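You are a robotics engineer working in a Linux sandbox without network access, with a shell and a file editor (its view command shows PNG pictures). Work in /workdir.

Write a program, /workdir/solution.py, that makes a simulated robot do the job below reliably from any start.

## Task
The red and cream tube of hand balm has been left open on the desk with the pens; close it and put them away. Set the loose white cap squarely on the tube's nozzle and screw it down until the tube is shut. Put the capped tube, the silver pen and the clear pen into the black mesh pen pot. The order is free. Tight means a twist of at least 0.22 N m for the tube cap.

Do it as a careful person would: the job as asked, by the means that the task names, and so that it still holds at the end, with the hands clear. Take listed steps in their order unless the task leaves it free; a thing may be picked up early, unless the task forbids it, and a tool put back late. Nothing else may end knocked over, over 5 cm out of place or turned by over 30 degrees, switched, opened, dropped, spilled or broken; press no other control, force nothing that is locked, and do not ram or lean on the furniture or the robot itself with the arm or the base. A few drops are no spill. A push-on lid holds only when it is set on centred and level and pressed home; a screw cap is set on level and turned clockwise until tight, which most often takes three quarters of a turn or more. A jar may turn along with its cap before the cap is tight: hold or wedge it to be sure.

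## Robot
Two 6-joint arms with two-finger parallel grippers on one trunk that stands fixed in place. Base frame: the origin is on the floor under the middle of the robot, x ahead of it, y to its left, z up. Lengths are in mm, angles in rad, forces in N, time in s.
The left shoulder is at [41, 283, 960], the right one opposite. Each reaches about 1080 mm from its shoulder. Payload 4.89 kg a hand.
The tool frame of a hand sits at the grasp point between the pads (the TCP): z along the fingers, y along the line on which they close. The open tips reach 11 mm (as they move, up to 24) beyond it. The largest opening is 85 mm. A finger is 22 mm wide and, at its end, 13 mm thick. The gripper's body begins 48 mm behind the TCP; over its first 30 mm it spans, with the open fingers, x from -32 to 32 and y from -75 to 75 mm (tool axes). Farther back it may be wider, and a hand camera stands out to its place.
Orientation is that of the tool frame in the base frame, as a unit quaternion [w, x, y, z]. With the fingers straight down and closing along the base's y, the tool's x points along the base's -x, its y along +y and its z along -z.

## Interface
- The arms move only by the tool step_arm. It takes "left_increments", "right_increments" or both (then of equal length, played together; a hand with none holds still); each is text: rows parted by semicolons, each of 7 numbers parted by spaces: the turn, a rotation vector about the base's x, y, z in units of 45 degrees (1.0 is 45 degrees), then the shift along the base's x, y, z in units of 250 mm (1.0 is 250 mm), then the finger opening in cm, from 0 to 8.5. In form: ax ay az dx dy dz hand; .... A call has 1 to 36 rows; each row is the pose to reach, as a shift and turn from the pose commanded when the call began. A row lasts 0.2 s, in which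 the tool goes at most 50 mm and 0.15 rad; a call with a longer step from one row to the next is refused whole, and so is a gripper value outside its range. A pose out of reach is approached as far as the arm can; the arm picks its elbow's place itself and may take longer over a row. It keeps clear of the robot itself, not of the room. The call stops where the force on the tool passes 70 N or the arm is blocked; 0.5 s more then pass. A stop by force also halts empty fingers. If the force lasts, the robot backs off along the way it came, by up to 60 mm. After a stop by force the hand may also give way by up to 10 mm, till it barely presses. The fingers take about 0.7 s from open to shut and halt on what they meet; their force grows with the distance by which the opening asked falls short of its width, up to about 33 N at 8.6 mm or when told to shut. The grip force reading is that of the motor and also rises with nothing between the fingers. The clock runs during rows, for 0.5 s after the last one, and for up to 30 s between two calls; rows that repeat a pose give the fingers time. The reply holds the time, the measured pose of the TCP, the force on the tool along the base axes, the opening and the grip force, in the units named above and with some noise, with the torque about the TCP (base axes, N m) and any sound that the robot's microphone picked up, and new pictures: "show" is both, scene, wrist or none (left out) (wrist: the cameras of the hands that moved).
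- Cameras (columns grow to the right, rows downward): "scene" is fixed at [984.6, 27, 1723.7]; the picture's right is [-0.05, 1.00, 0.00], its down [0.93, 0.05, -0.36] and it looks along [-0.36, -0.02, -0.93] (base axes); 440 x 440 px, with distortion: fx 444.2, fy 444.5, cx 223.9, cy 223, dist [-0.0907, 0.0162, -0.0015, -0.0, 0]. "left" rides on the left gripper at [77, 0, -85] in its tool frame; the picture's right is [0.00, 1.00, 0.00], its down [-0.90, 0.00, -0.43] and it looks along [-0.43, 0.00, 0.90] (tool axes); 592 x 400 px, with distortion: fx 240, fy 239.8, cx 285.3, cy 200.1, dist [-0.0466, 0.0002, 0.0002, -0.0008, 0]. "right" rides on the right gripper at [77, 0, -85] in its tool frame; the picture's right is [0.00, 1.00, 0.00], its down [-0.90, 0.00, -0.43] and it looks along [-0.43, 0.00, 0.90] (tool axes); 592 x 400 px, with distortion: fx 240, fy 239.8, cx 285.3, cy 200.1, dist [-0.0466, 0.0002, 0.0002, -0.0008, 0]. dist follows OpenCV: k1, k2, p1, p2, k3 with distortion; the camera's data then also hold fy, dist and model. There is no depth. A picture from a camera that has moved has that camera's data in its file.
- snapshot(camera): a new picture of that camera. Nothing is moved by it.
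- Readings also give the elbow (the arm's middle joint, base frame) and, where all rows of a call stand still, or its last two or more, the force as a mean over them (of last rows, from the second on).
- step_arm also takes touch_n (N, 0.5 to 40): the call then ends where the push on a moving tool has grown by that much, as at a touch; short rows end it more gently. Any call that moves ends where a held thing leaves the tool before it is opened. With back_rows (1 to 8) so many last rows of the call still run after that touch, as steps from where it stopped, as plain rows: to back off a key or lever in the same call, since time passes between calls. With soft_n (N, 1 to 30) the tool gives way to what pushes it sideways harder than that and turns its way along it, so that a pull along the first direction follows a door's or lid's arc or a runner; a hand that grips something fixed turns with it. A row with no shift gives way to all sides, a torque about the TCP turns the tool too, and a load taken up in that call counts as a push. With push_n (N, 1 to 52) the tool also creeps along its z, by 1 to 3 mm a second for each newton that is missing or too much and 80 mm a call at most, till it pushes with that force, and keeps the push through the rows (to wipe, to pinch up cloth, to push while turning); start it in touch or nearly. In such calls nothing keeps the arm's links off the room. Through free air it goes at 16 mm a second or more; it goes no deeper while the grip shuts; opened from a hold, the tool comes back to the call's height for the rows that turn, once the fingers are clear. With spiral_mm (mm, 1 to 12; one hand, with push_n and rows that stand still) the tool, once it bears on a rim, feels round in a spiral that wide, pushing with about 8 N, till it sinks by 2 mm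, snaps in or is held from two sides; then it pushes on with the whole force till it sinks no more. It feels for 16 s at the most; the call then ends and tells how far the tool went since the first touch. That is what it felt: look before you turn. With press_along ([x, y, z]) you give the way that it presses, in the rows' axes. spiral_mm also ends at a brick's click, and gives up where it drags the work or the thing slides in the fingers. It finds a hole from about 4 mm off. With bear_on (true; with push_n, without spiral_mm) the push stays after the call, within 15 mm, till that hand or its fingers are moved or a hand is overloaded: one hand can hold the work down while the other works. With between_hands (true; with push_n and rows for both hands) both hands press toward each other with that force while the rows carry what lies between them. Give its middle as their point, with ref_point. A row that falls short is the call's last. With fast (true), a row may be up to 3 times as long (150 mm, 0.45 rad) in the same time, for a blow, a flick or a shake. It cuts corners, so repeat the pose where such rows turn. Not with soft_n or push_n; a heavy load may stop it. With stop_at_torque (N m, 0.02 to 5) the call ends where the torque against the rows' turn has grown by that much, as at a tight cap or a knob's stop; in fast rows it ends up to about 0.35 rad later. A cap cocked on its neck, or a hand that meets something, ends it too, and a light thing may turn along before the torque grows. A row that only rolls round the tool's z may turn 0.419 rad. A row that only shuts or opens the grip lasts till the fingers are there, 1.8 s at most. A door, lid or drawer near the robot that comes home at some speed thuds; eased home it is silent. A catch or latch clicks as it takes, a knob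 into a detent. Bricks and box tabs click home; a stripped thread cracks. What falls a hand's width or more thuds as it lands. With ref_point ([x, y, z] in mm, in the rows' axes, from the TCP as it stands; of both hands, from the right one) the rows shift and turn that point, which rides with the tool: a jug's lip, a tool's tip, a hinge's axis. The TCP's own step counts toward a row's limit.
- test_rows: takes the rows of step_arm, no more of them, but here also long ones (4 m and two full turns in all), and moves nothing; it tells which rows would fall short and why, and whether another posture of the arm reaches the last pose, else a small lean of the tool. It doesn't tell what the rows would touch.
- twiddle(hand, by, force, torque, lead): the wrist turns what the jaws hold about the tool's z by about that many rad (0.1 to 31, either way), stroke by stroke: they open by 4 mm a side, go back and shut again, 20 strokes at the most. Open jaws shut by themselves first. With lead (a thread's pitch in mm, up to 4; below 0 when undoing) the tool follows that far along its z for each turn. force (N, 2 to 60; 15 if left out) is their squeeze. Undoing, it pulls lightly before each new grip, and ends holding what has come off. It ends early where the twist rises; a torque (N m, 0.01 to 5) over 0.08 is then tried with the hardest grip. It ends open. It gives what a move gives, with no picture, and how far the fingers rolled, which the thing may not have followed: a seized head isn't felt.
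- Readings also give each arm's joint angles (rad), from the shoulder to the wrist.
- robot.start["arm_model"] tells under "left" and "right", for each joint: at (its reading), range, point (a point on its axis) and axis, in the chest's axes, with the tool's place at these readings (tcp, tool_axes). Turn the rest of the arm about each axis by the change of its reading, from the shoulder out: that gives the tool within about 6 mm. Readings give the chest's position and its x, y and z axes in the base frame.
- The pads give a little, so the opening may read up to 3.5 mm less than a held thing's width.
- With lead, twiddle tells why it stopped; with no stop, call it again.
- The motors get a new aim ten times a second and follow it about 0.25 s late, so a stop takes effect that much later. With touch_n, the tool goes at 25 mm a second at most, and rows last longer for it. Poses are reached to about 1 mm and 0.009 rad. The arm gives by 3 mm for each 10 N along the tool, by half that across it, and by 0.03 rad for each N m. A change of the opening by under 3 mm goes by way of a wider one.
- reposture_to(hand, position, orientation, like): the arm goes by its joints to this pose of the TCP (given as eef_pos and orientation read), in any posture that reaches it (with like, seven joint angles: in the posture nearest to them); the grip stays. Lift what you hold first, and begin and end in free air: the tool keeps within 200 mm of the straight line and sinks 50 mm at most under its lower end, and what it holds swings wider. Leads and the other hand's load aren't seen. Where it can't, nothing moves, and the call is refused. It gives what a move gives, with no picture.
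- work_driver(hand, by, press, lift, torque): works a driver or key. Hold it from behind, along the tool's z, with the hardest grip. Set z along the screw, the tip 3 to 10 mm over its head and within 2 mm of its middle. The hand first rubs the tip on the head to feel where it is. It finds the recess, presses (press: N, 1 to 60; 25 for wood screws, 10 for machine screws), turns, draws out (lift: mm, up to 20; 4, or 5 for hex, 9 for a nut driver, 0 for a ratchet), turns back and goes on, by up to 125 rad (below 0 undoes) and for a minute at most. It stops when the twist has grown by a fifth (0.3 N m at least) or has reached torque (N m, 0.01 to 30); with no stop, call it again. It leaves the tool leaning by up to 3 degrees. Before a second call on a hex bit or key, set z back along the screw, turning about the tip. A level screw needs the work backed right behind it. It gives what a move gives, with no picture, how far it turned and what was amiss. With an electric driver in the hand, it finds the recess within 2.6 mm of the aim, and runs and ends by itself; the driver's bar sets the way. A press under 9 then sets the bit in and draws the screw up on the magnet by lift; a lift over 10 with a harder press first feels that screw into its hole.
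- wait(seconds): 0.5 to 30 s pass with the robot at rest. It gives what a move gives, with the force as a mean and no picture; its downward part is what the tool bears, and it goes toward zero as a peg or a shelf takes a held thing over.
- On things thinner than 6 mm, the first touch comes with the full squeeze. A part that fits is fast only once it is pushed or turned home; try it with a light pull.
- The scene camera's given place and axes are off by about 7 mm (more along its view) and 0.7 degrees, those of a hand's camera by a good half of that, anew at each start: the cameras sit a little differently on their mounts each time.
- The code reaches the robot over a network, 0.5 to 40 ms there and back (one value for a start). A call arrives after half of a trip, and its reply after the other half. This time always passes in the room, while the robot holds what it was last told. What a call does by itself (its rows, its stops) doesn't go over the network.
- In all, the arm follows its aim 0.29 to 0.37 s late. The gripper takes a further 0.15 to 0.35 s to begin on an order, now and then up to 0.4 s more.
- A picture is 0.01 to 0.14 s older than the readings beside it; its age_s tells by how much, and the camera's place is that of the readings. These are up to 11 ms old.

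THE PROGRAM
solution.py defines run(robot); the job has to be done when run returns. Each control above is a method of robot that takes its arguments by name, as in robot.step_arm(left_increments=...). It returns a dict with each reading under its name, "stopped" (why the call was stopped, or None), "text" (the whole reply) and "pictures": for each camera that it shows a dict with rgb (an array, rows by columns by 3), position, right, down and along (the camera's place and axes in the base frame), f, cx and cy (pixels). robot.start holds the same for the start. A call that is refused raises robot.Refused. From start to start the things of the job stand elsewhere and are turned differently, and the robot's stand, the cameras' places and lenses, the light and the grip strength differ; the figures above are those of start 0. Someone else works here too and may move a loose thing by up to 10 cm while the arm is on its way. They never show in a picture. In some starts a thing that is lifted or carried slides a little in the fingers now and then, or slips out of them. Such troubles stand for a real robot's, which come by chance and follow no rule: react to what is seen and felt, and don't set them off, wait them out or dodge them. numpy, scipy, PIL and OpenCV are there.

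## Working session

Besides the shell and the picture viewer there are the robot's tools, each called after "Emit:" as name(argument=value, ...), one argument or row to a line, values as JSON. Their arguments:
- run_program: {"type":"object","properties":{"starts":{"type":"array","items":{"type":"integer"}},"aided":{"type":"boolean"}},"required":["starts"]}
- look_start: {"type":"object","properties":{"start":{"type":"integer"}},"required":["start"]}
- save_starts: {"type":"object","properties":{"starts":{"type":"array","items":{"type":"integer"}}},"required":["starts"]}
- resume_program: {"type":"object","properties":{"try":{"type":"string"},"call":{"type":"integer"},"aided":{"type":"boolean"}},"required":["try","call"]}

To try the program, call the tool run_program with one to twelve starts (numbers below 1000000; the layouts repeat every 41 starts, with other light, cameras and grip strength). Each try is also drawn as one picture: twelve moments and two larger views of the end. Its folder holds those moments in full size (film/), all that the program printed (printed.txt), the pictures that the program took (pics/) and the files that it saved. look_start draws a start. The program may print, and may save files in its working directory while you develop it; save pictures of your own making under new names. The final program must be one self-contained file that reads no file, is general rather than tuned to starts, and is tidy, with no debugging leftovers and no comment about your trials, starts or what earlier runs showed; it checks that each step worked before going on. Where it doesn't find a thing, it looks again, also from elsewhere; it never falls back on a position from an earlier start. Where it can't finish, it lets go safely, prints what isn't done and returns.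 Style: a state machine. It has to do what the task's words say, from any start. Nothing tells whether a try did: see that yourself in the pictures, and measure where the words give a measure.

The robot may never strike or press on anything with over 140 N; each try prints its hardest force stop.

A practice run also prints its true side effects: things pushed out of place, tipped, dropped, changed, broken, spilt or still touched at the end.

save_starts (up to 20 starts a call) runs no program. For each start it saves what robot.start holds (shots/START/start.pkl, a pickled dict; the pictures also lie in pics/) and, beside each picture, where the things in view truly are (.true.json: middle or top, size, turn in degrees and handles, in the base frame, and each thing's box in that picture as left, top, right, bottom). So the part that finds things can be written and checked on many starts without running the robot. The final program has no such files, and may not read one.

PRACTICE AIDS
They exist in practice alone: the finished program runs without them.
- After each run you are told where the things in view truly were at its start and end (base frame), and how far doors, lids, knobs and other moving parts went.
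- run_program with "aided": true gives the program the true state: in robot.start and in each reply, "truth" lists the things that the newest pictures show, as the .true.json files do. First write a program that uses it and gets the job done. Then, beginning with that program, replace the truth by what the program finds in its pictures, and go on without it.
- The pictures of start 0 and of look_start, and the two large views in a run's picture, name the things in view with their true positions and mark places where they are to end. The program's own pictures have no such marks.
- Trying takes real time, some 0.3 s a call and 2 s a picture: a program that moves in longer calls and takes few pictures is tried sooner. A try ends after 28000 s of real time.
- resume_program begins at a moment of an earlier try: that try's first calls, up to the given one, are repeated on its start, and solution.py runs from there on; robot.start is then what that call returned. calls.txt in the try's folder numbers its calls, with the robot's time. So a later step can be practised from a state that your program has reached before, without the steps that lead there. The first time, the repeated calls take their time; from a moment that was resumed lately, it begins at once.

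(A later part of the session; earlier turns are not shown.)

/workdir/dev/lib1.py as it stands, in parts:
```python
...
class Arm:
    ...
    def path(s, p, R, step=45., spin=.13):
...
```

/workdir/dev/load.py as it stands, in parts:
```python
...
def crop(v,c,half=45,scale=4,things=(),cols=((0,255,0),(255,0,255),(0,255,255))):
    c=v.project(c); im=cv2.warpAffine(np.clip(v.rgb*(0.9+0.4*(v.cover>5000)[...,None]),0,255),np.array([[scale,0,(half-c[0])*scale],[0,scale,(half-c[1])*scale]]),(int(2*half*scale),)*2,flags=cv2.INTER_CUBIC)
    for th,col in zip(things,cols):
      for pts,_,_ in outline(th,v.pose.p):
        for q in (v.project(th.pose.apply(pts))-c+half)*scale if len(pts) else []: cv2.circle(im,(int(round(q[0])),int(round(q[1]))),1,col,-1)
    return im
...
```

View /workdir/runs/052_start354/film.png

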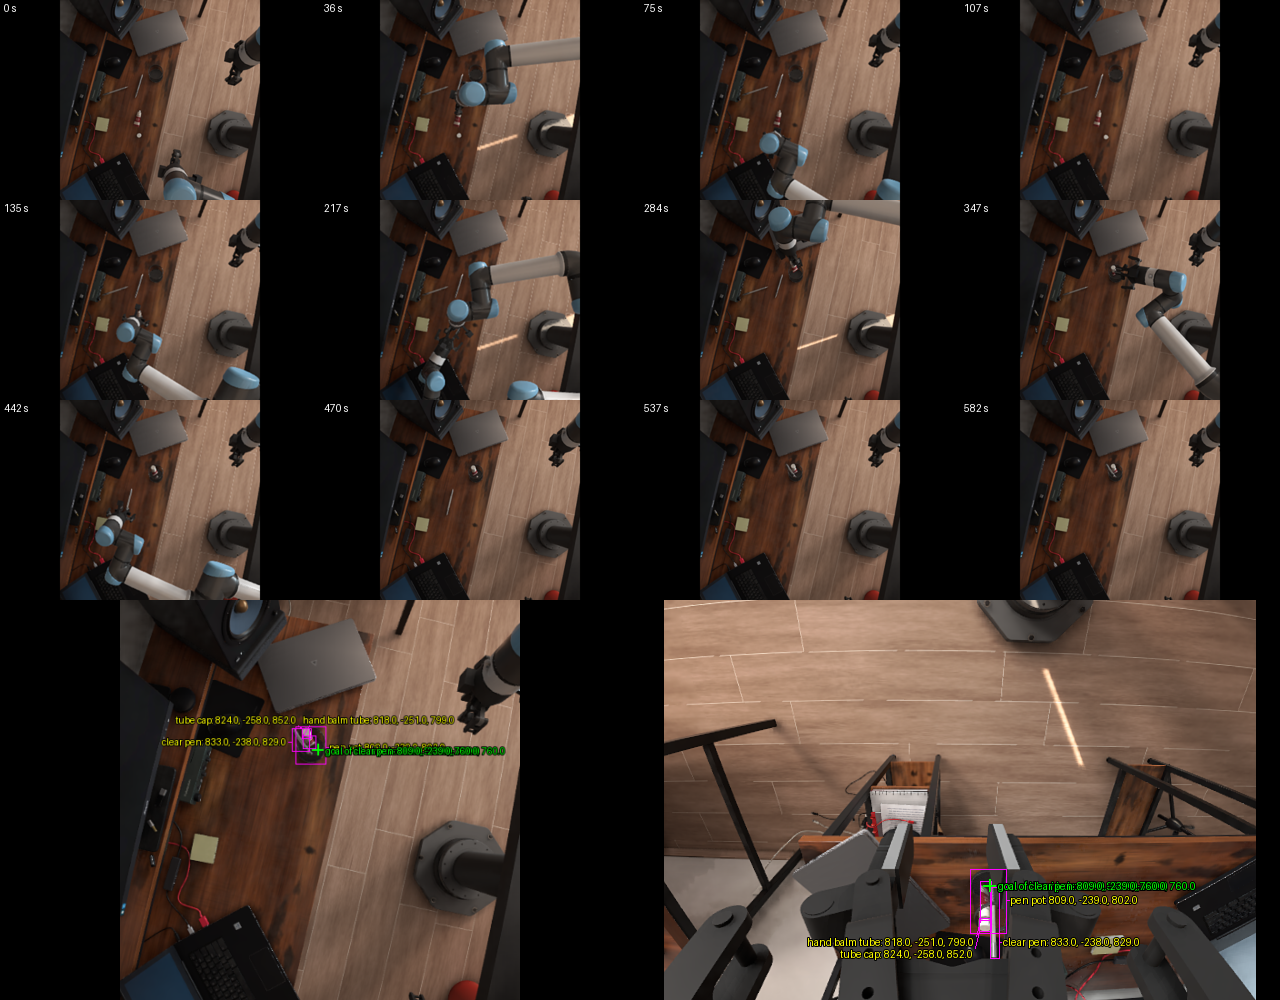

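```bash
cd /workdir; ls runs/052_start354/pics/*.png | xargs -n1 basename | tr '\n' ' '; python3 - <<'E'
from PIL import Image, ImageDraw
import glob,os
fs=sorted(glob.glob('runs/052_start354/pics/*.png'))
fs=[f for f in fs if 'scene' not in f][-16:]
W=Image.new('RGB',(592*4,400*4))
for i,f in enumerate(fs):
    im=Image.open(f).convert('RGB'); ImageDraw.Draw(im).text((5,5),os.path.basename(f),fill=(255,255,0))
    W.paste(im,((i%4)*592,(i//4)*400))
W.resize((1776,1200)).save('pics/a.png')
E
```

```text
000_left.png 000_right.png 000_scene.png 001_scene.png 006_left.png 009_left.png 013_left.png 015_left.png 018_left.png 022_right.png 024_right.png 028_right.png 030_right.png 033_right.png 035_scene.png 036_scene.png 040_left.png 044_left.png 045_scene.png 069_scene.png 072_left.png 076_left.png 077_scene.png 096_right.png 097_scene.png 115_right.png 116_left.png 120_left.png 121_right.png 129_left.png 130_right.png 169_scene.png 170_left.png 171_right.png 178_scene.png 181_right.png 188_left.png 189_scene.png 204_scene.png 205_left.png 206_right.png 215_scene.png 218_right.png 221_right.png 222_scene.png 242_scene.png 245_right.png 252_left.png 253_scene.png 271_scene.png 274_right.png 280_left.png 281_scene.png 295_scene.png 296_left.png 297_right.png 304_scene.png 305_scene.png 307_right.png 310_right.png 312_right.png 315_right.png 320_left.png 322_left.png 
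```

View /workdir/pics/a.png

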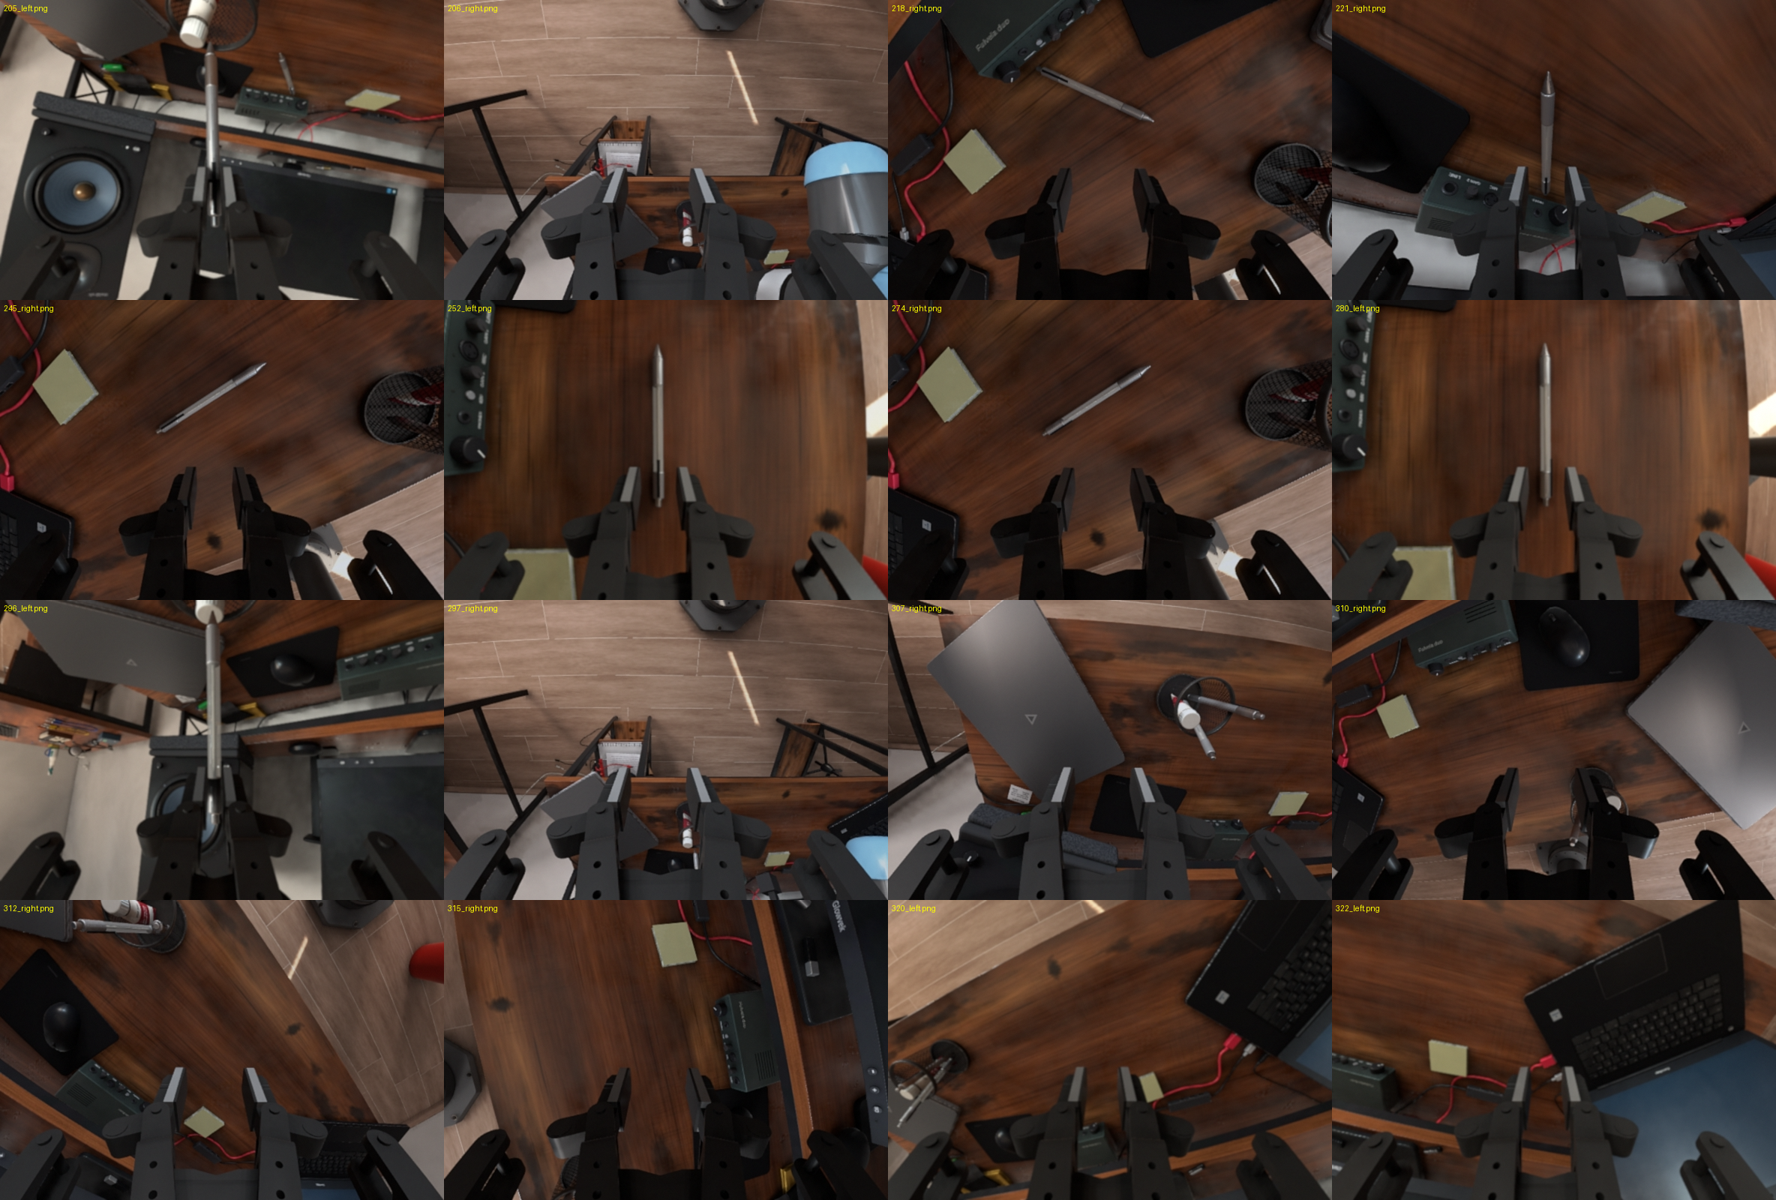

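```bash
cd /workdir; python3 - <<'E'
from PIL import Image
a=Image.open('runs/052_start354/pics/307_right.png').convert('RGB').crop((330,70,530,230)).resize((800,640),Image.LANCZOS)
b=Image.open('runs/052_start354/pics/320_left.png').convert('RGB').crop((0,160,150,280)).resize((800,640),Image.LANCZOS)
W=Image.new('RGB',(1600,640)); W.paste(a,(0,0)); W.paste(b,(800,0)); W.point(lambda v:int(255*(v/255)**0.7)).save('pics/a.png')
E
```

```text
(no output)
```

View /workdir/pics/a.png

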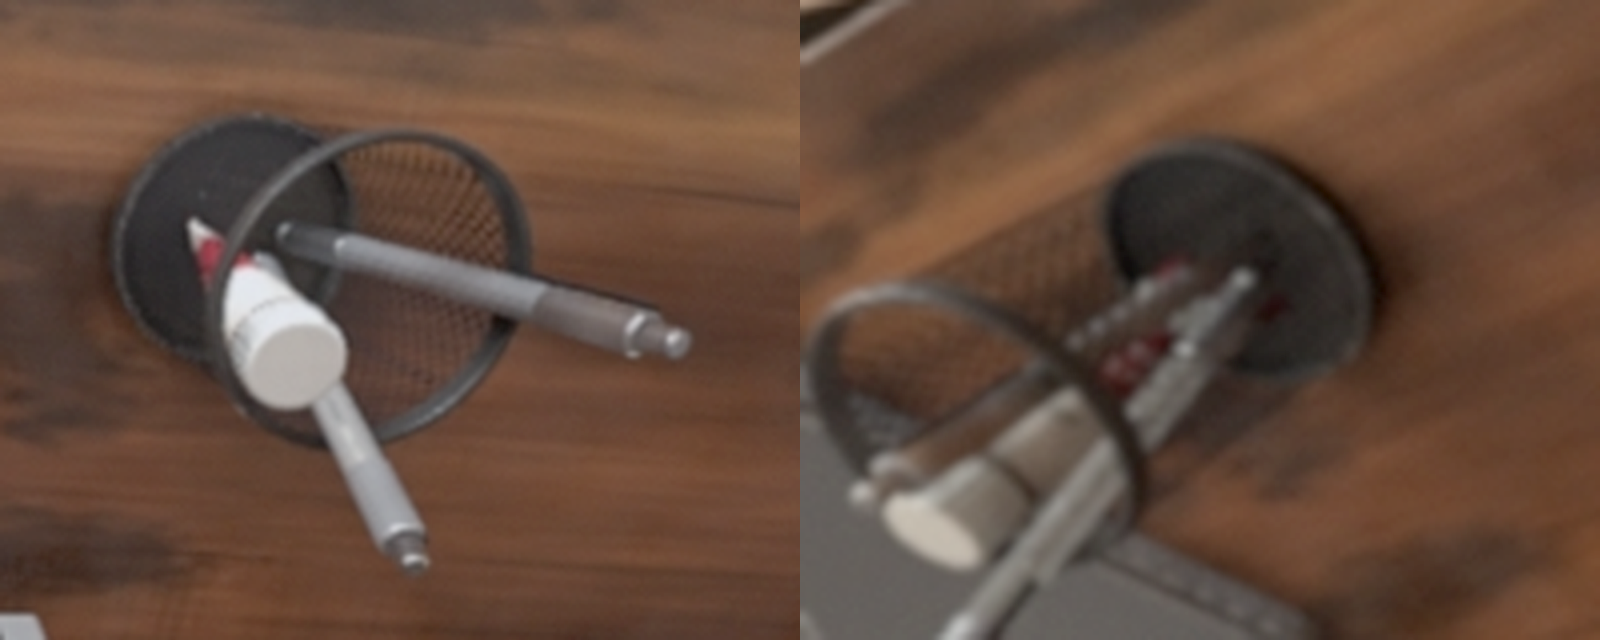

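```bash
cd /workdir; for d in runs/052_*; do echo "== $d"; cat $d/printed.txt | cut -c1-220; done; python3 - <<'E'
from PIL import Image, ImageDraw
import glob,os,json
ds=sorted(glob.glob('runs/052_*'))
W=Image.new('RGB',(592*3,400*4))
for i,d in enumerate(ds):
    fs=sorted(glob.glob(d+'/pics/*.png'))
    last=max(k for k,f in enumerate(fs) if 'scene' in f)
    f=fs[last+1] if last+1<len(fs) else fs[last]
    im=Image.open(f).convert('RGB').point(lambda v:int(255*(v/255)**0.75)); ImageDraw.Draw(im).text((5,5),d+os.path.basename(f),fill=(255,255,0))
    W.paste(im,((i%3)*592,(i//3)*400))
W.save('pics/a.png')
E
```

```text
== runs/052_start300
The cap is tight: it took a twist of 0.280 N m.
Done: the shut tube and both pens are in the pot.
== runs/052_start305
The cap is tight: it took a twist of 0.280 N m.
Done: the shut tube and both pens are in the pot.
== runs/052_start311
The cap is tight: it took a twist of 0.280 N m.
Done: the shut tube and both pens are in the pot.
== runs/052_start323
The cap is tight: it took a twist of 0.280 N m.
Done: the shut tube and both pens are in the pot.
== runs/052_start329
The cap is tight: it took a twist of 0.280 N m.
Done: the shut tube and both pens are in the pot.
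== runs/052_start334
The cap is tight: it took a twist of 0.280 N m.
Done: the shut tube and both pens are in the pot.
== runs/052_start344
Setback: the left hand was stopped: stopped in row 7 (left hand): the held thing left the tool; the commanded pose is now the measured one.
Setback: the left hand was stopped: stopped in row 7 (left hand): the held thing left the tool; the commanded pose is now the measured one.
The cap is tight: it took a twist of 0.280 N m.
Setback: the fingers met something over the pen.
Done: the shut tube and both pens are in the pot.
== runs/052_start354
The cap is tight: it took a twist of 0.280 N m.
Setback: the left hand was stopped: stopped in row 7 (left hand): the held thing left the tool; the commanded pose is now the measured one.
Done: the shut tube and both pens are in the pot.
== runs/052_start356
The cap is tight: it took a twist of 0.280 N m.
Done: the shut tube and both pens are in the pot.
== runs/052_start365
The cap is tight: it took a twist of 0.280 N m.
Done: the shut tube and both pens are in the pot.
== runs/052_start373
Setback: the right hand was stopped: stopped in row 13 (right hand): the held thing left the tool; the commanded pose is now the measured one.
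Setback: the right hand was stopped: stopped in row 9 (right hand): the held thing left the tool; the commanded pose is now the measured one.
Setback: the left hand was stopped: stopped in row 21 (left hand): the held thing left the tool; the commanded pose is now the measured one.
The cap is tight: it took a twist of 0.280 N m.
Setback: the right hand was stopped: stopped in row 6 (right hand): the held thing left the tool; the commanded pose is now the measured one.
Setback: the left hand was stopped: stopped in row 7 (left hand): the held thing left the tool; the commanded pose is now the measured one.
Setback: the left hand was stopped: stopped in row 22 (left hand): the held thing left the tool; the commanded pose is now the measured one.
Done: the shut tube and both pens are in the pot.
== runs/052_start74
The cap is tight: it took a twist of 0.245 N m.
Done: the shut tube and both pens are in the pot.
```

View /workdir/pics/a.png

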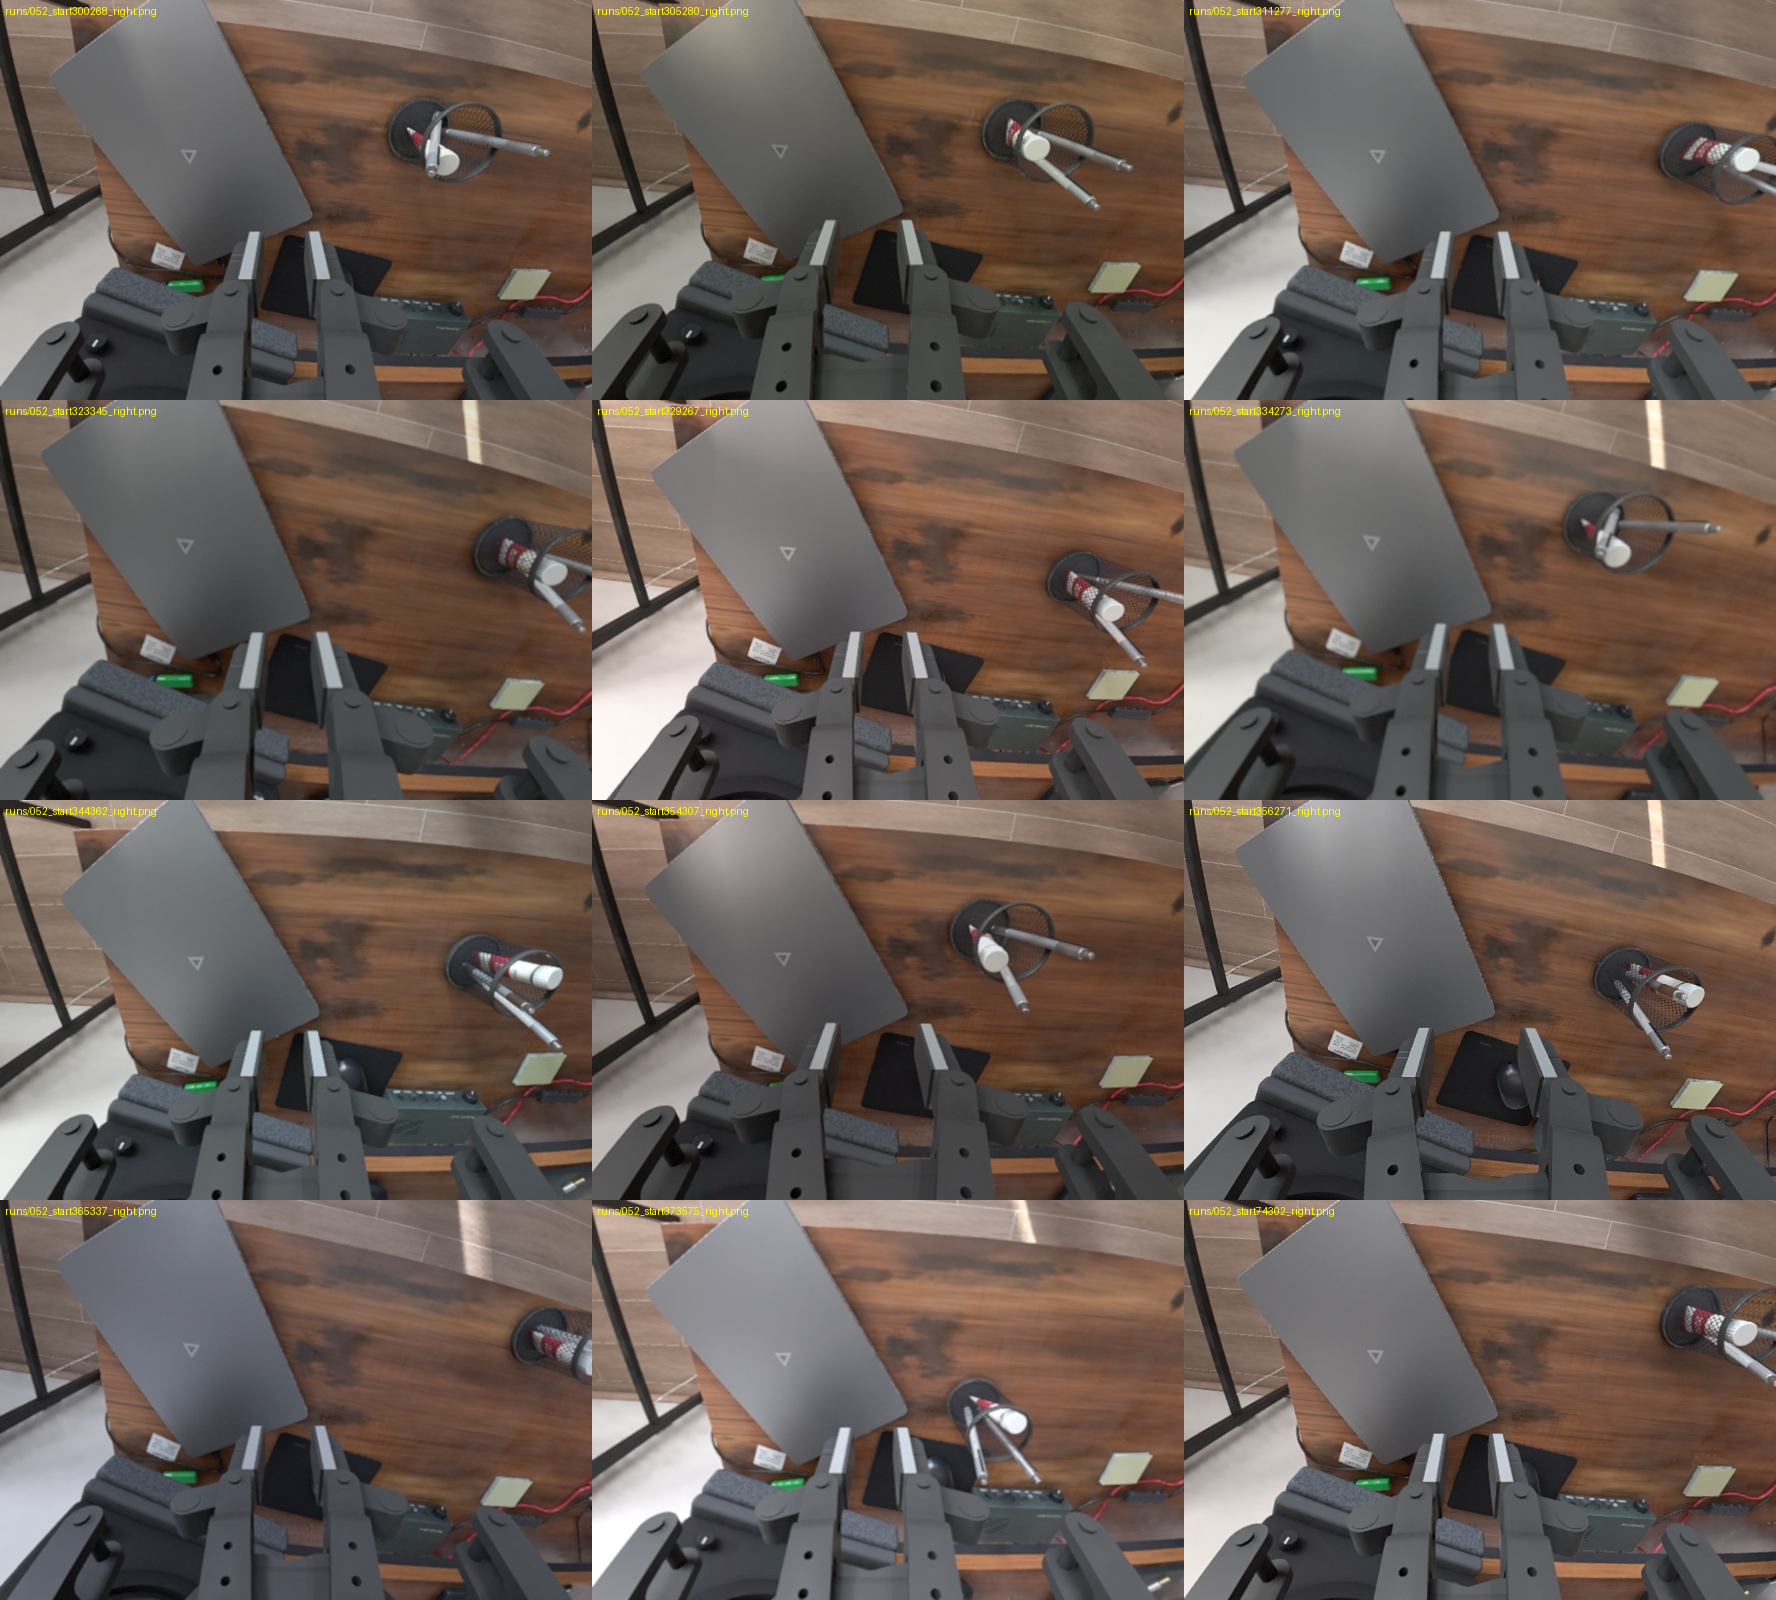

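```bash
cd /workdir; pkill -f fake2.py; ls runs/052_start344/pics/*.png | xargs -n1 basename | tr '\n' ' '; python3 - <<'E'
from PIL import Image, ImageDraw
import glob,os
fs=sorted(glob.glob('runs/052_start344/pics/*.png'))
fs=[f for f in fs if 'scene' not in f][-24:-4]
W=Image.new('RGB',(592*4,400*5))
for i,f in enumerate(fs):
    im=Image.open(f).convert('RGB').point(lambda v:int(255*(v/255)**0.75)); ImageDraw.Draw(im).text((5,5),os.path.basename(f),fill=(255,255,0))
    W.paste(im,((i%4)*592,(i//4)*400))
W.resize((1776,1500)).save('pics/a.png')
E
grep -n "met something" -B25 -A10 solution.py | sed -n 1,110p
```

```text
000_left.png 000_right.png 000_scene.png 001_scene.png 006_left.png 008_left.png 012_left.png 014_left.png 017_left.png 021_right.png 023_right.png 027_right.png 029_right.png 032_right.png 034_scene.png 036_scene.png 040_left.png 044_left.png 045_scene.png 066_scene.png 070_left.png 074_left.png 075_scene.png 096_scene.png 100_left.png 103_left.png 104_scene.png 124_scene.png 127_left.png 131_left.png 132_scene.png 154_scene.png 157_left.png 162_left.png 163_scene.png 177_right.png 178_scene.png 194_right.png 195_left.png 198_left.png 199_right.png 210_left.png 211_right.png 249_scene.png 250_left.png 251_right.png 257_scene.png 260_right.png 264_right.png 265_scene.png 283_scene.png 285_right.png 288_right.png 289_scene.png 300_scene.png 302_right.png 305_right.png 306_scene.png 320_scene.png 321_left.png 322_right.png 328_scene.png 332_left.png 335_left.png 336_scene.png 350_scene.png 351_left.png 352_right.png 359_scene.png 360_scene.png 362_right.png 365_right.png 367_right.png 369_right.png 371_right.png 376_left.png 1847-        if seen.score < (0.4 if thing.kind == "cap" else 0.6):      # the hand's shadow can hide half of the cap
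1848-            raise Setback(f"the {thing.kind} is no longer where it was")
1849-        room.update(thing, seen)
1850-        return seen
1851-
1852-    # ------------------------------------------------------------------------------------------ handling
1853-
1854-    def clear_for(self, arm):
1855-        if not arm.other.load:
1856-            arm.other.go(arm.other.home)
1857-
1858-    def straddle(self, stance, thing):
1859-        """Come down on a planned grasp until the fingertips feel the desk. Returns the thing and the grasp as seen."""
1860-        arm = stance.arm
1861-        self.clear_for(arm)
1862-        arm.fingers(stance.opening)
1863-        arm.go(stance.pose.shifted(HOVER * Z))
1864-        seen = self.look_again(thing, arm)
1865-        if not thing.lies:
1866-            pose = stance.pose.shifted(seen.p - thing.p)
1867-        else:
1868-            pose = seen.pose @ thing.pose.inverse() @ stance.pose
1869-        arm.slide(pose.shifted(26 * Z))
1870-        arm.settle(pose.shifted(26 * Z))
1871-        if arm.feel(-20 * Z, 4.0, step=5.0):
1872:            raise Setback(f"the fingers met something over the {thing.kind}")
1873-        arm.feel(-11 * Z, 3.0, step=1.2)
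1874-        if arm.pose.p[2] > pose.p[2] + 4.5:
1875:            raise Setback(f"the fingers met something beside the {thing.kind}")
1876-        return seen, pose
1877-
1878-    def pick(self, stance, thing):
1879-        """Grip a thing on the desk, lift it and check the grip."""
1880-        arm, (low, high), (seen, pose) = stance.arm, WIDTH[thing.kind], self.straddle(stance, thing)
1881-        growth = (tip_reach((low + high) / 2) - tip_reach(stance.opening)) * -pose.z[2]
1882-        arm.settle(Pose(np.r_[pose.p[:2], arm.pose.p[2] + growth + 0.6], pose.R), 0.4)
1883-        arm.clasp(stance.load.moved(pose @ stance.load.pose), (low, high))
1884-        arm.rest = arm.pose
1885-        self.room.take(seen)
```

View /workdir/pics/a.png

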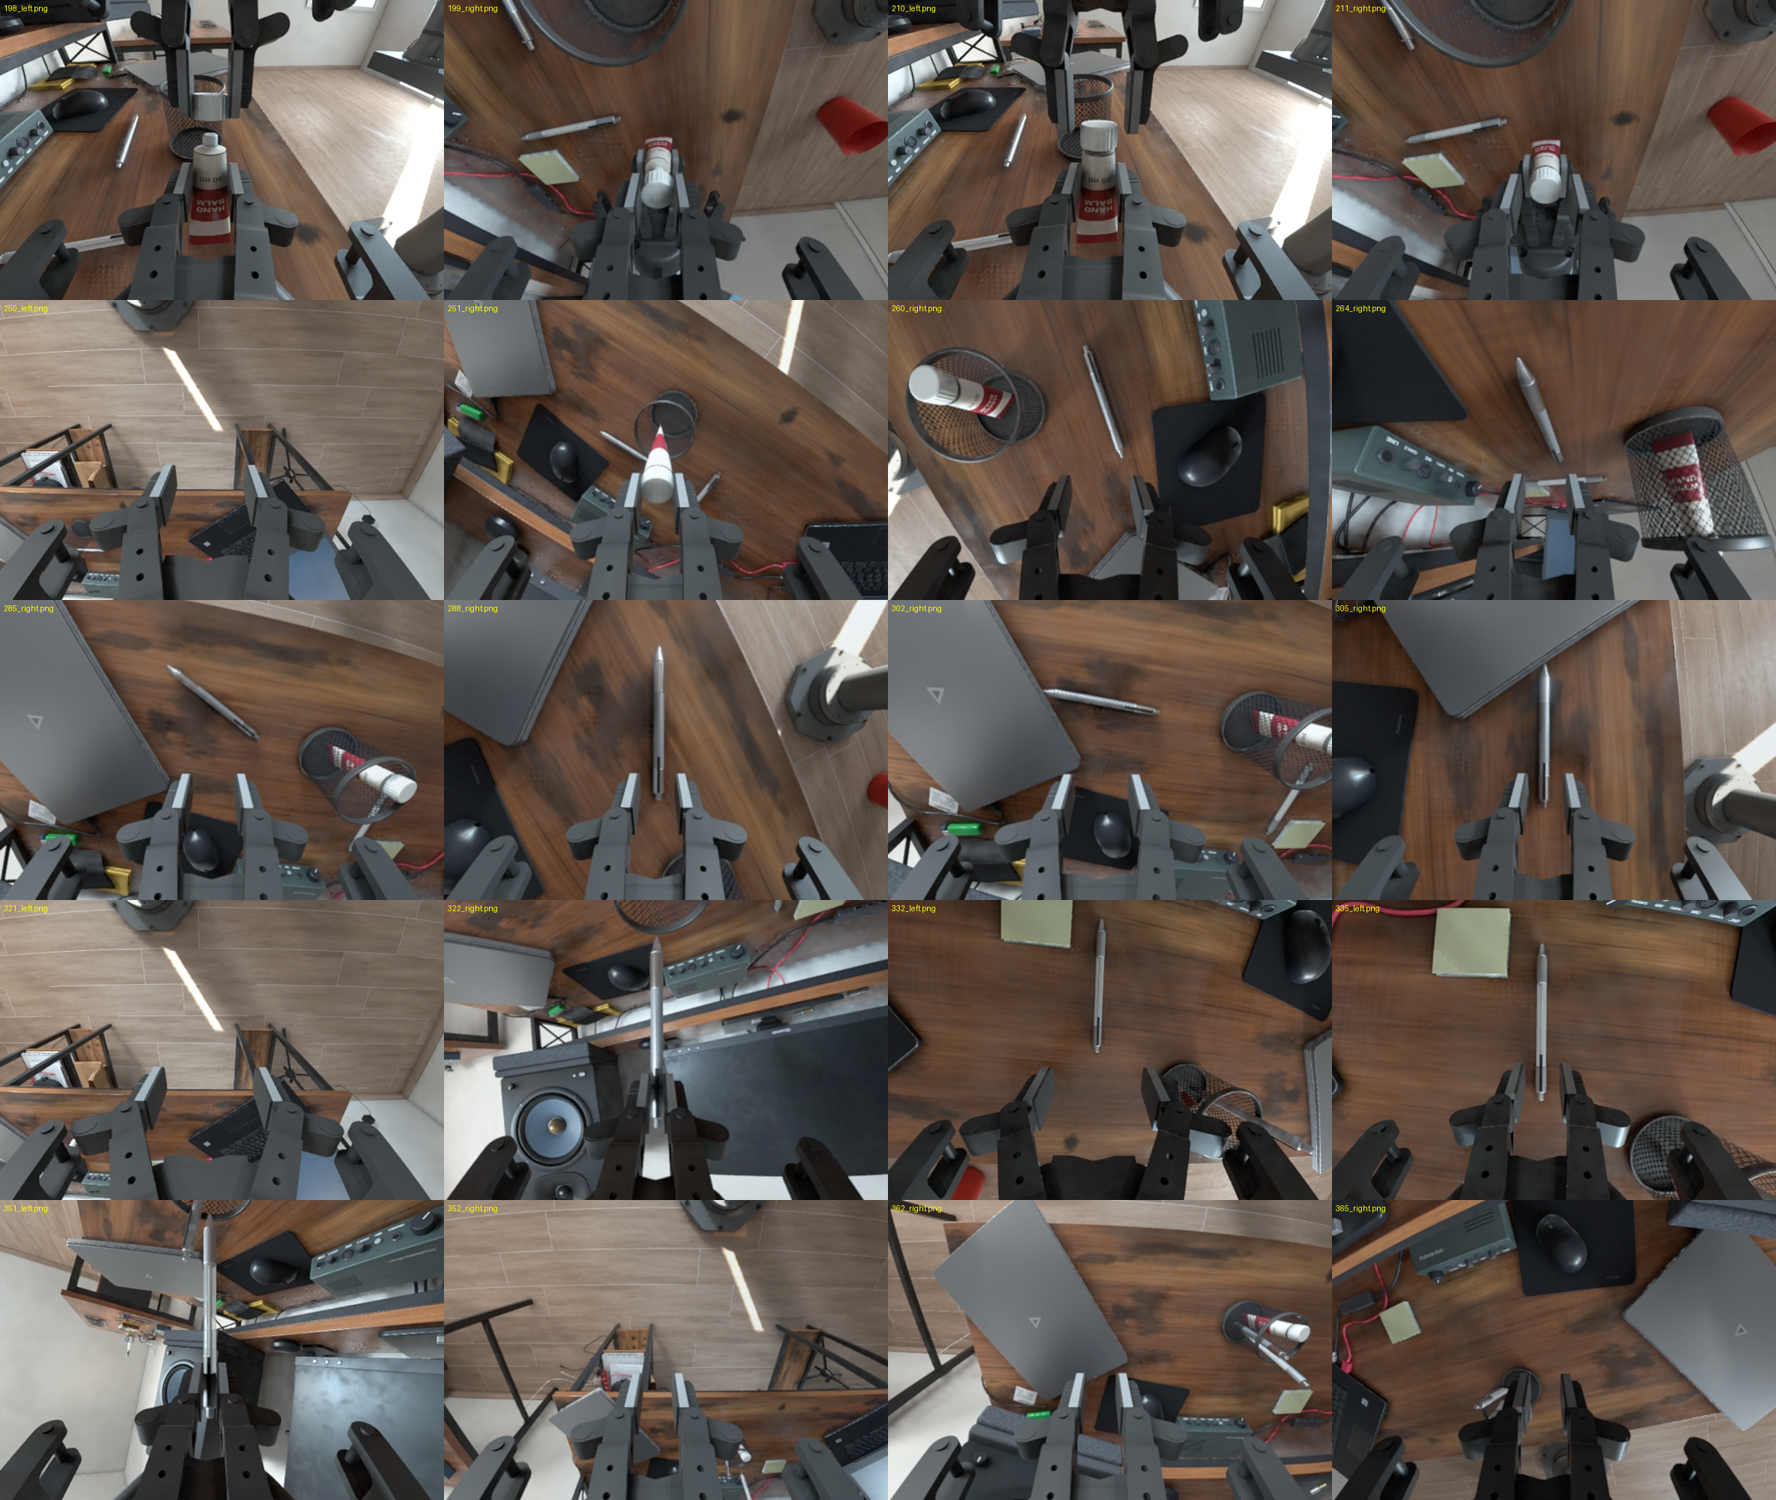

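```bash
cd /workdir; ls runs | sed 's/.*start//' | sort -n | uniq | tr '\n' ' '; cmp solution.py dev/final_v3.py && echo same
```

```text
0 1 2 3 4 5 6 7 8 9 10 11 12 13 14 15 16 17 18 19 20 21 22 23 24 25 26 27 28 29 30 31 32 33 34 35 36 37 38 39 40 41 42 50 57 66 74 86 89 95 97 101 105 123 124 125 127 131 132 138 164 165 166 169 170 171 174 175 176 177 178 180 205 206 208 212 213 217 220 221 224 227 230 246 248 251 253 255 257 258 260 262 265 268 271 274 300 305 311 323 329 334 344 354 356 365 373 same
```

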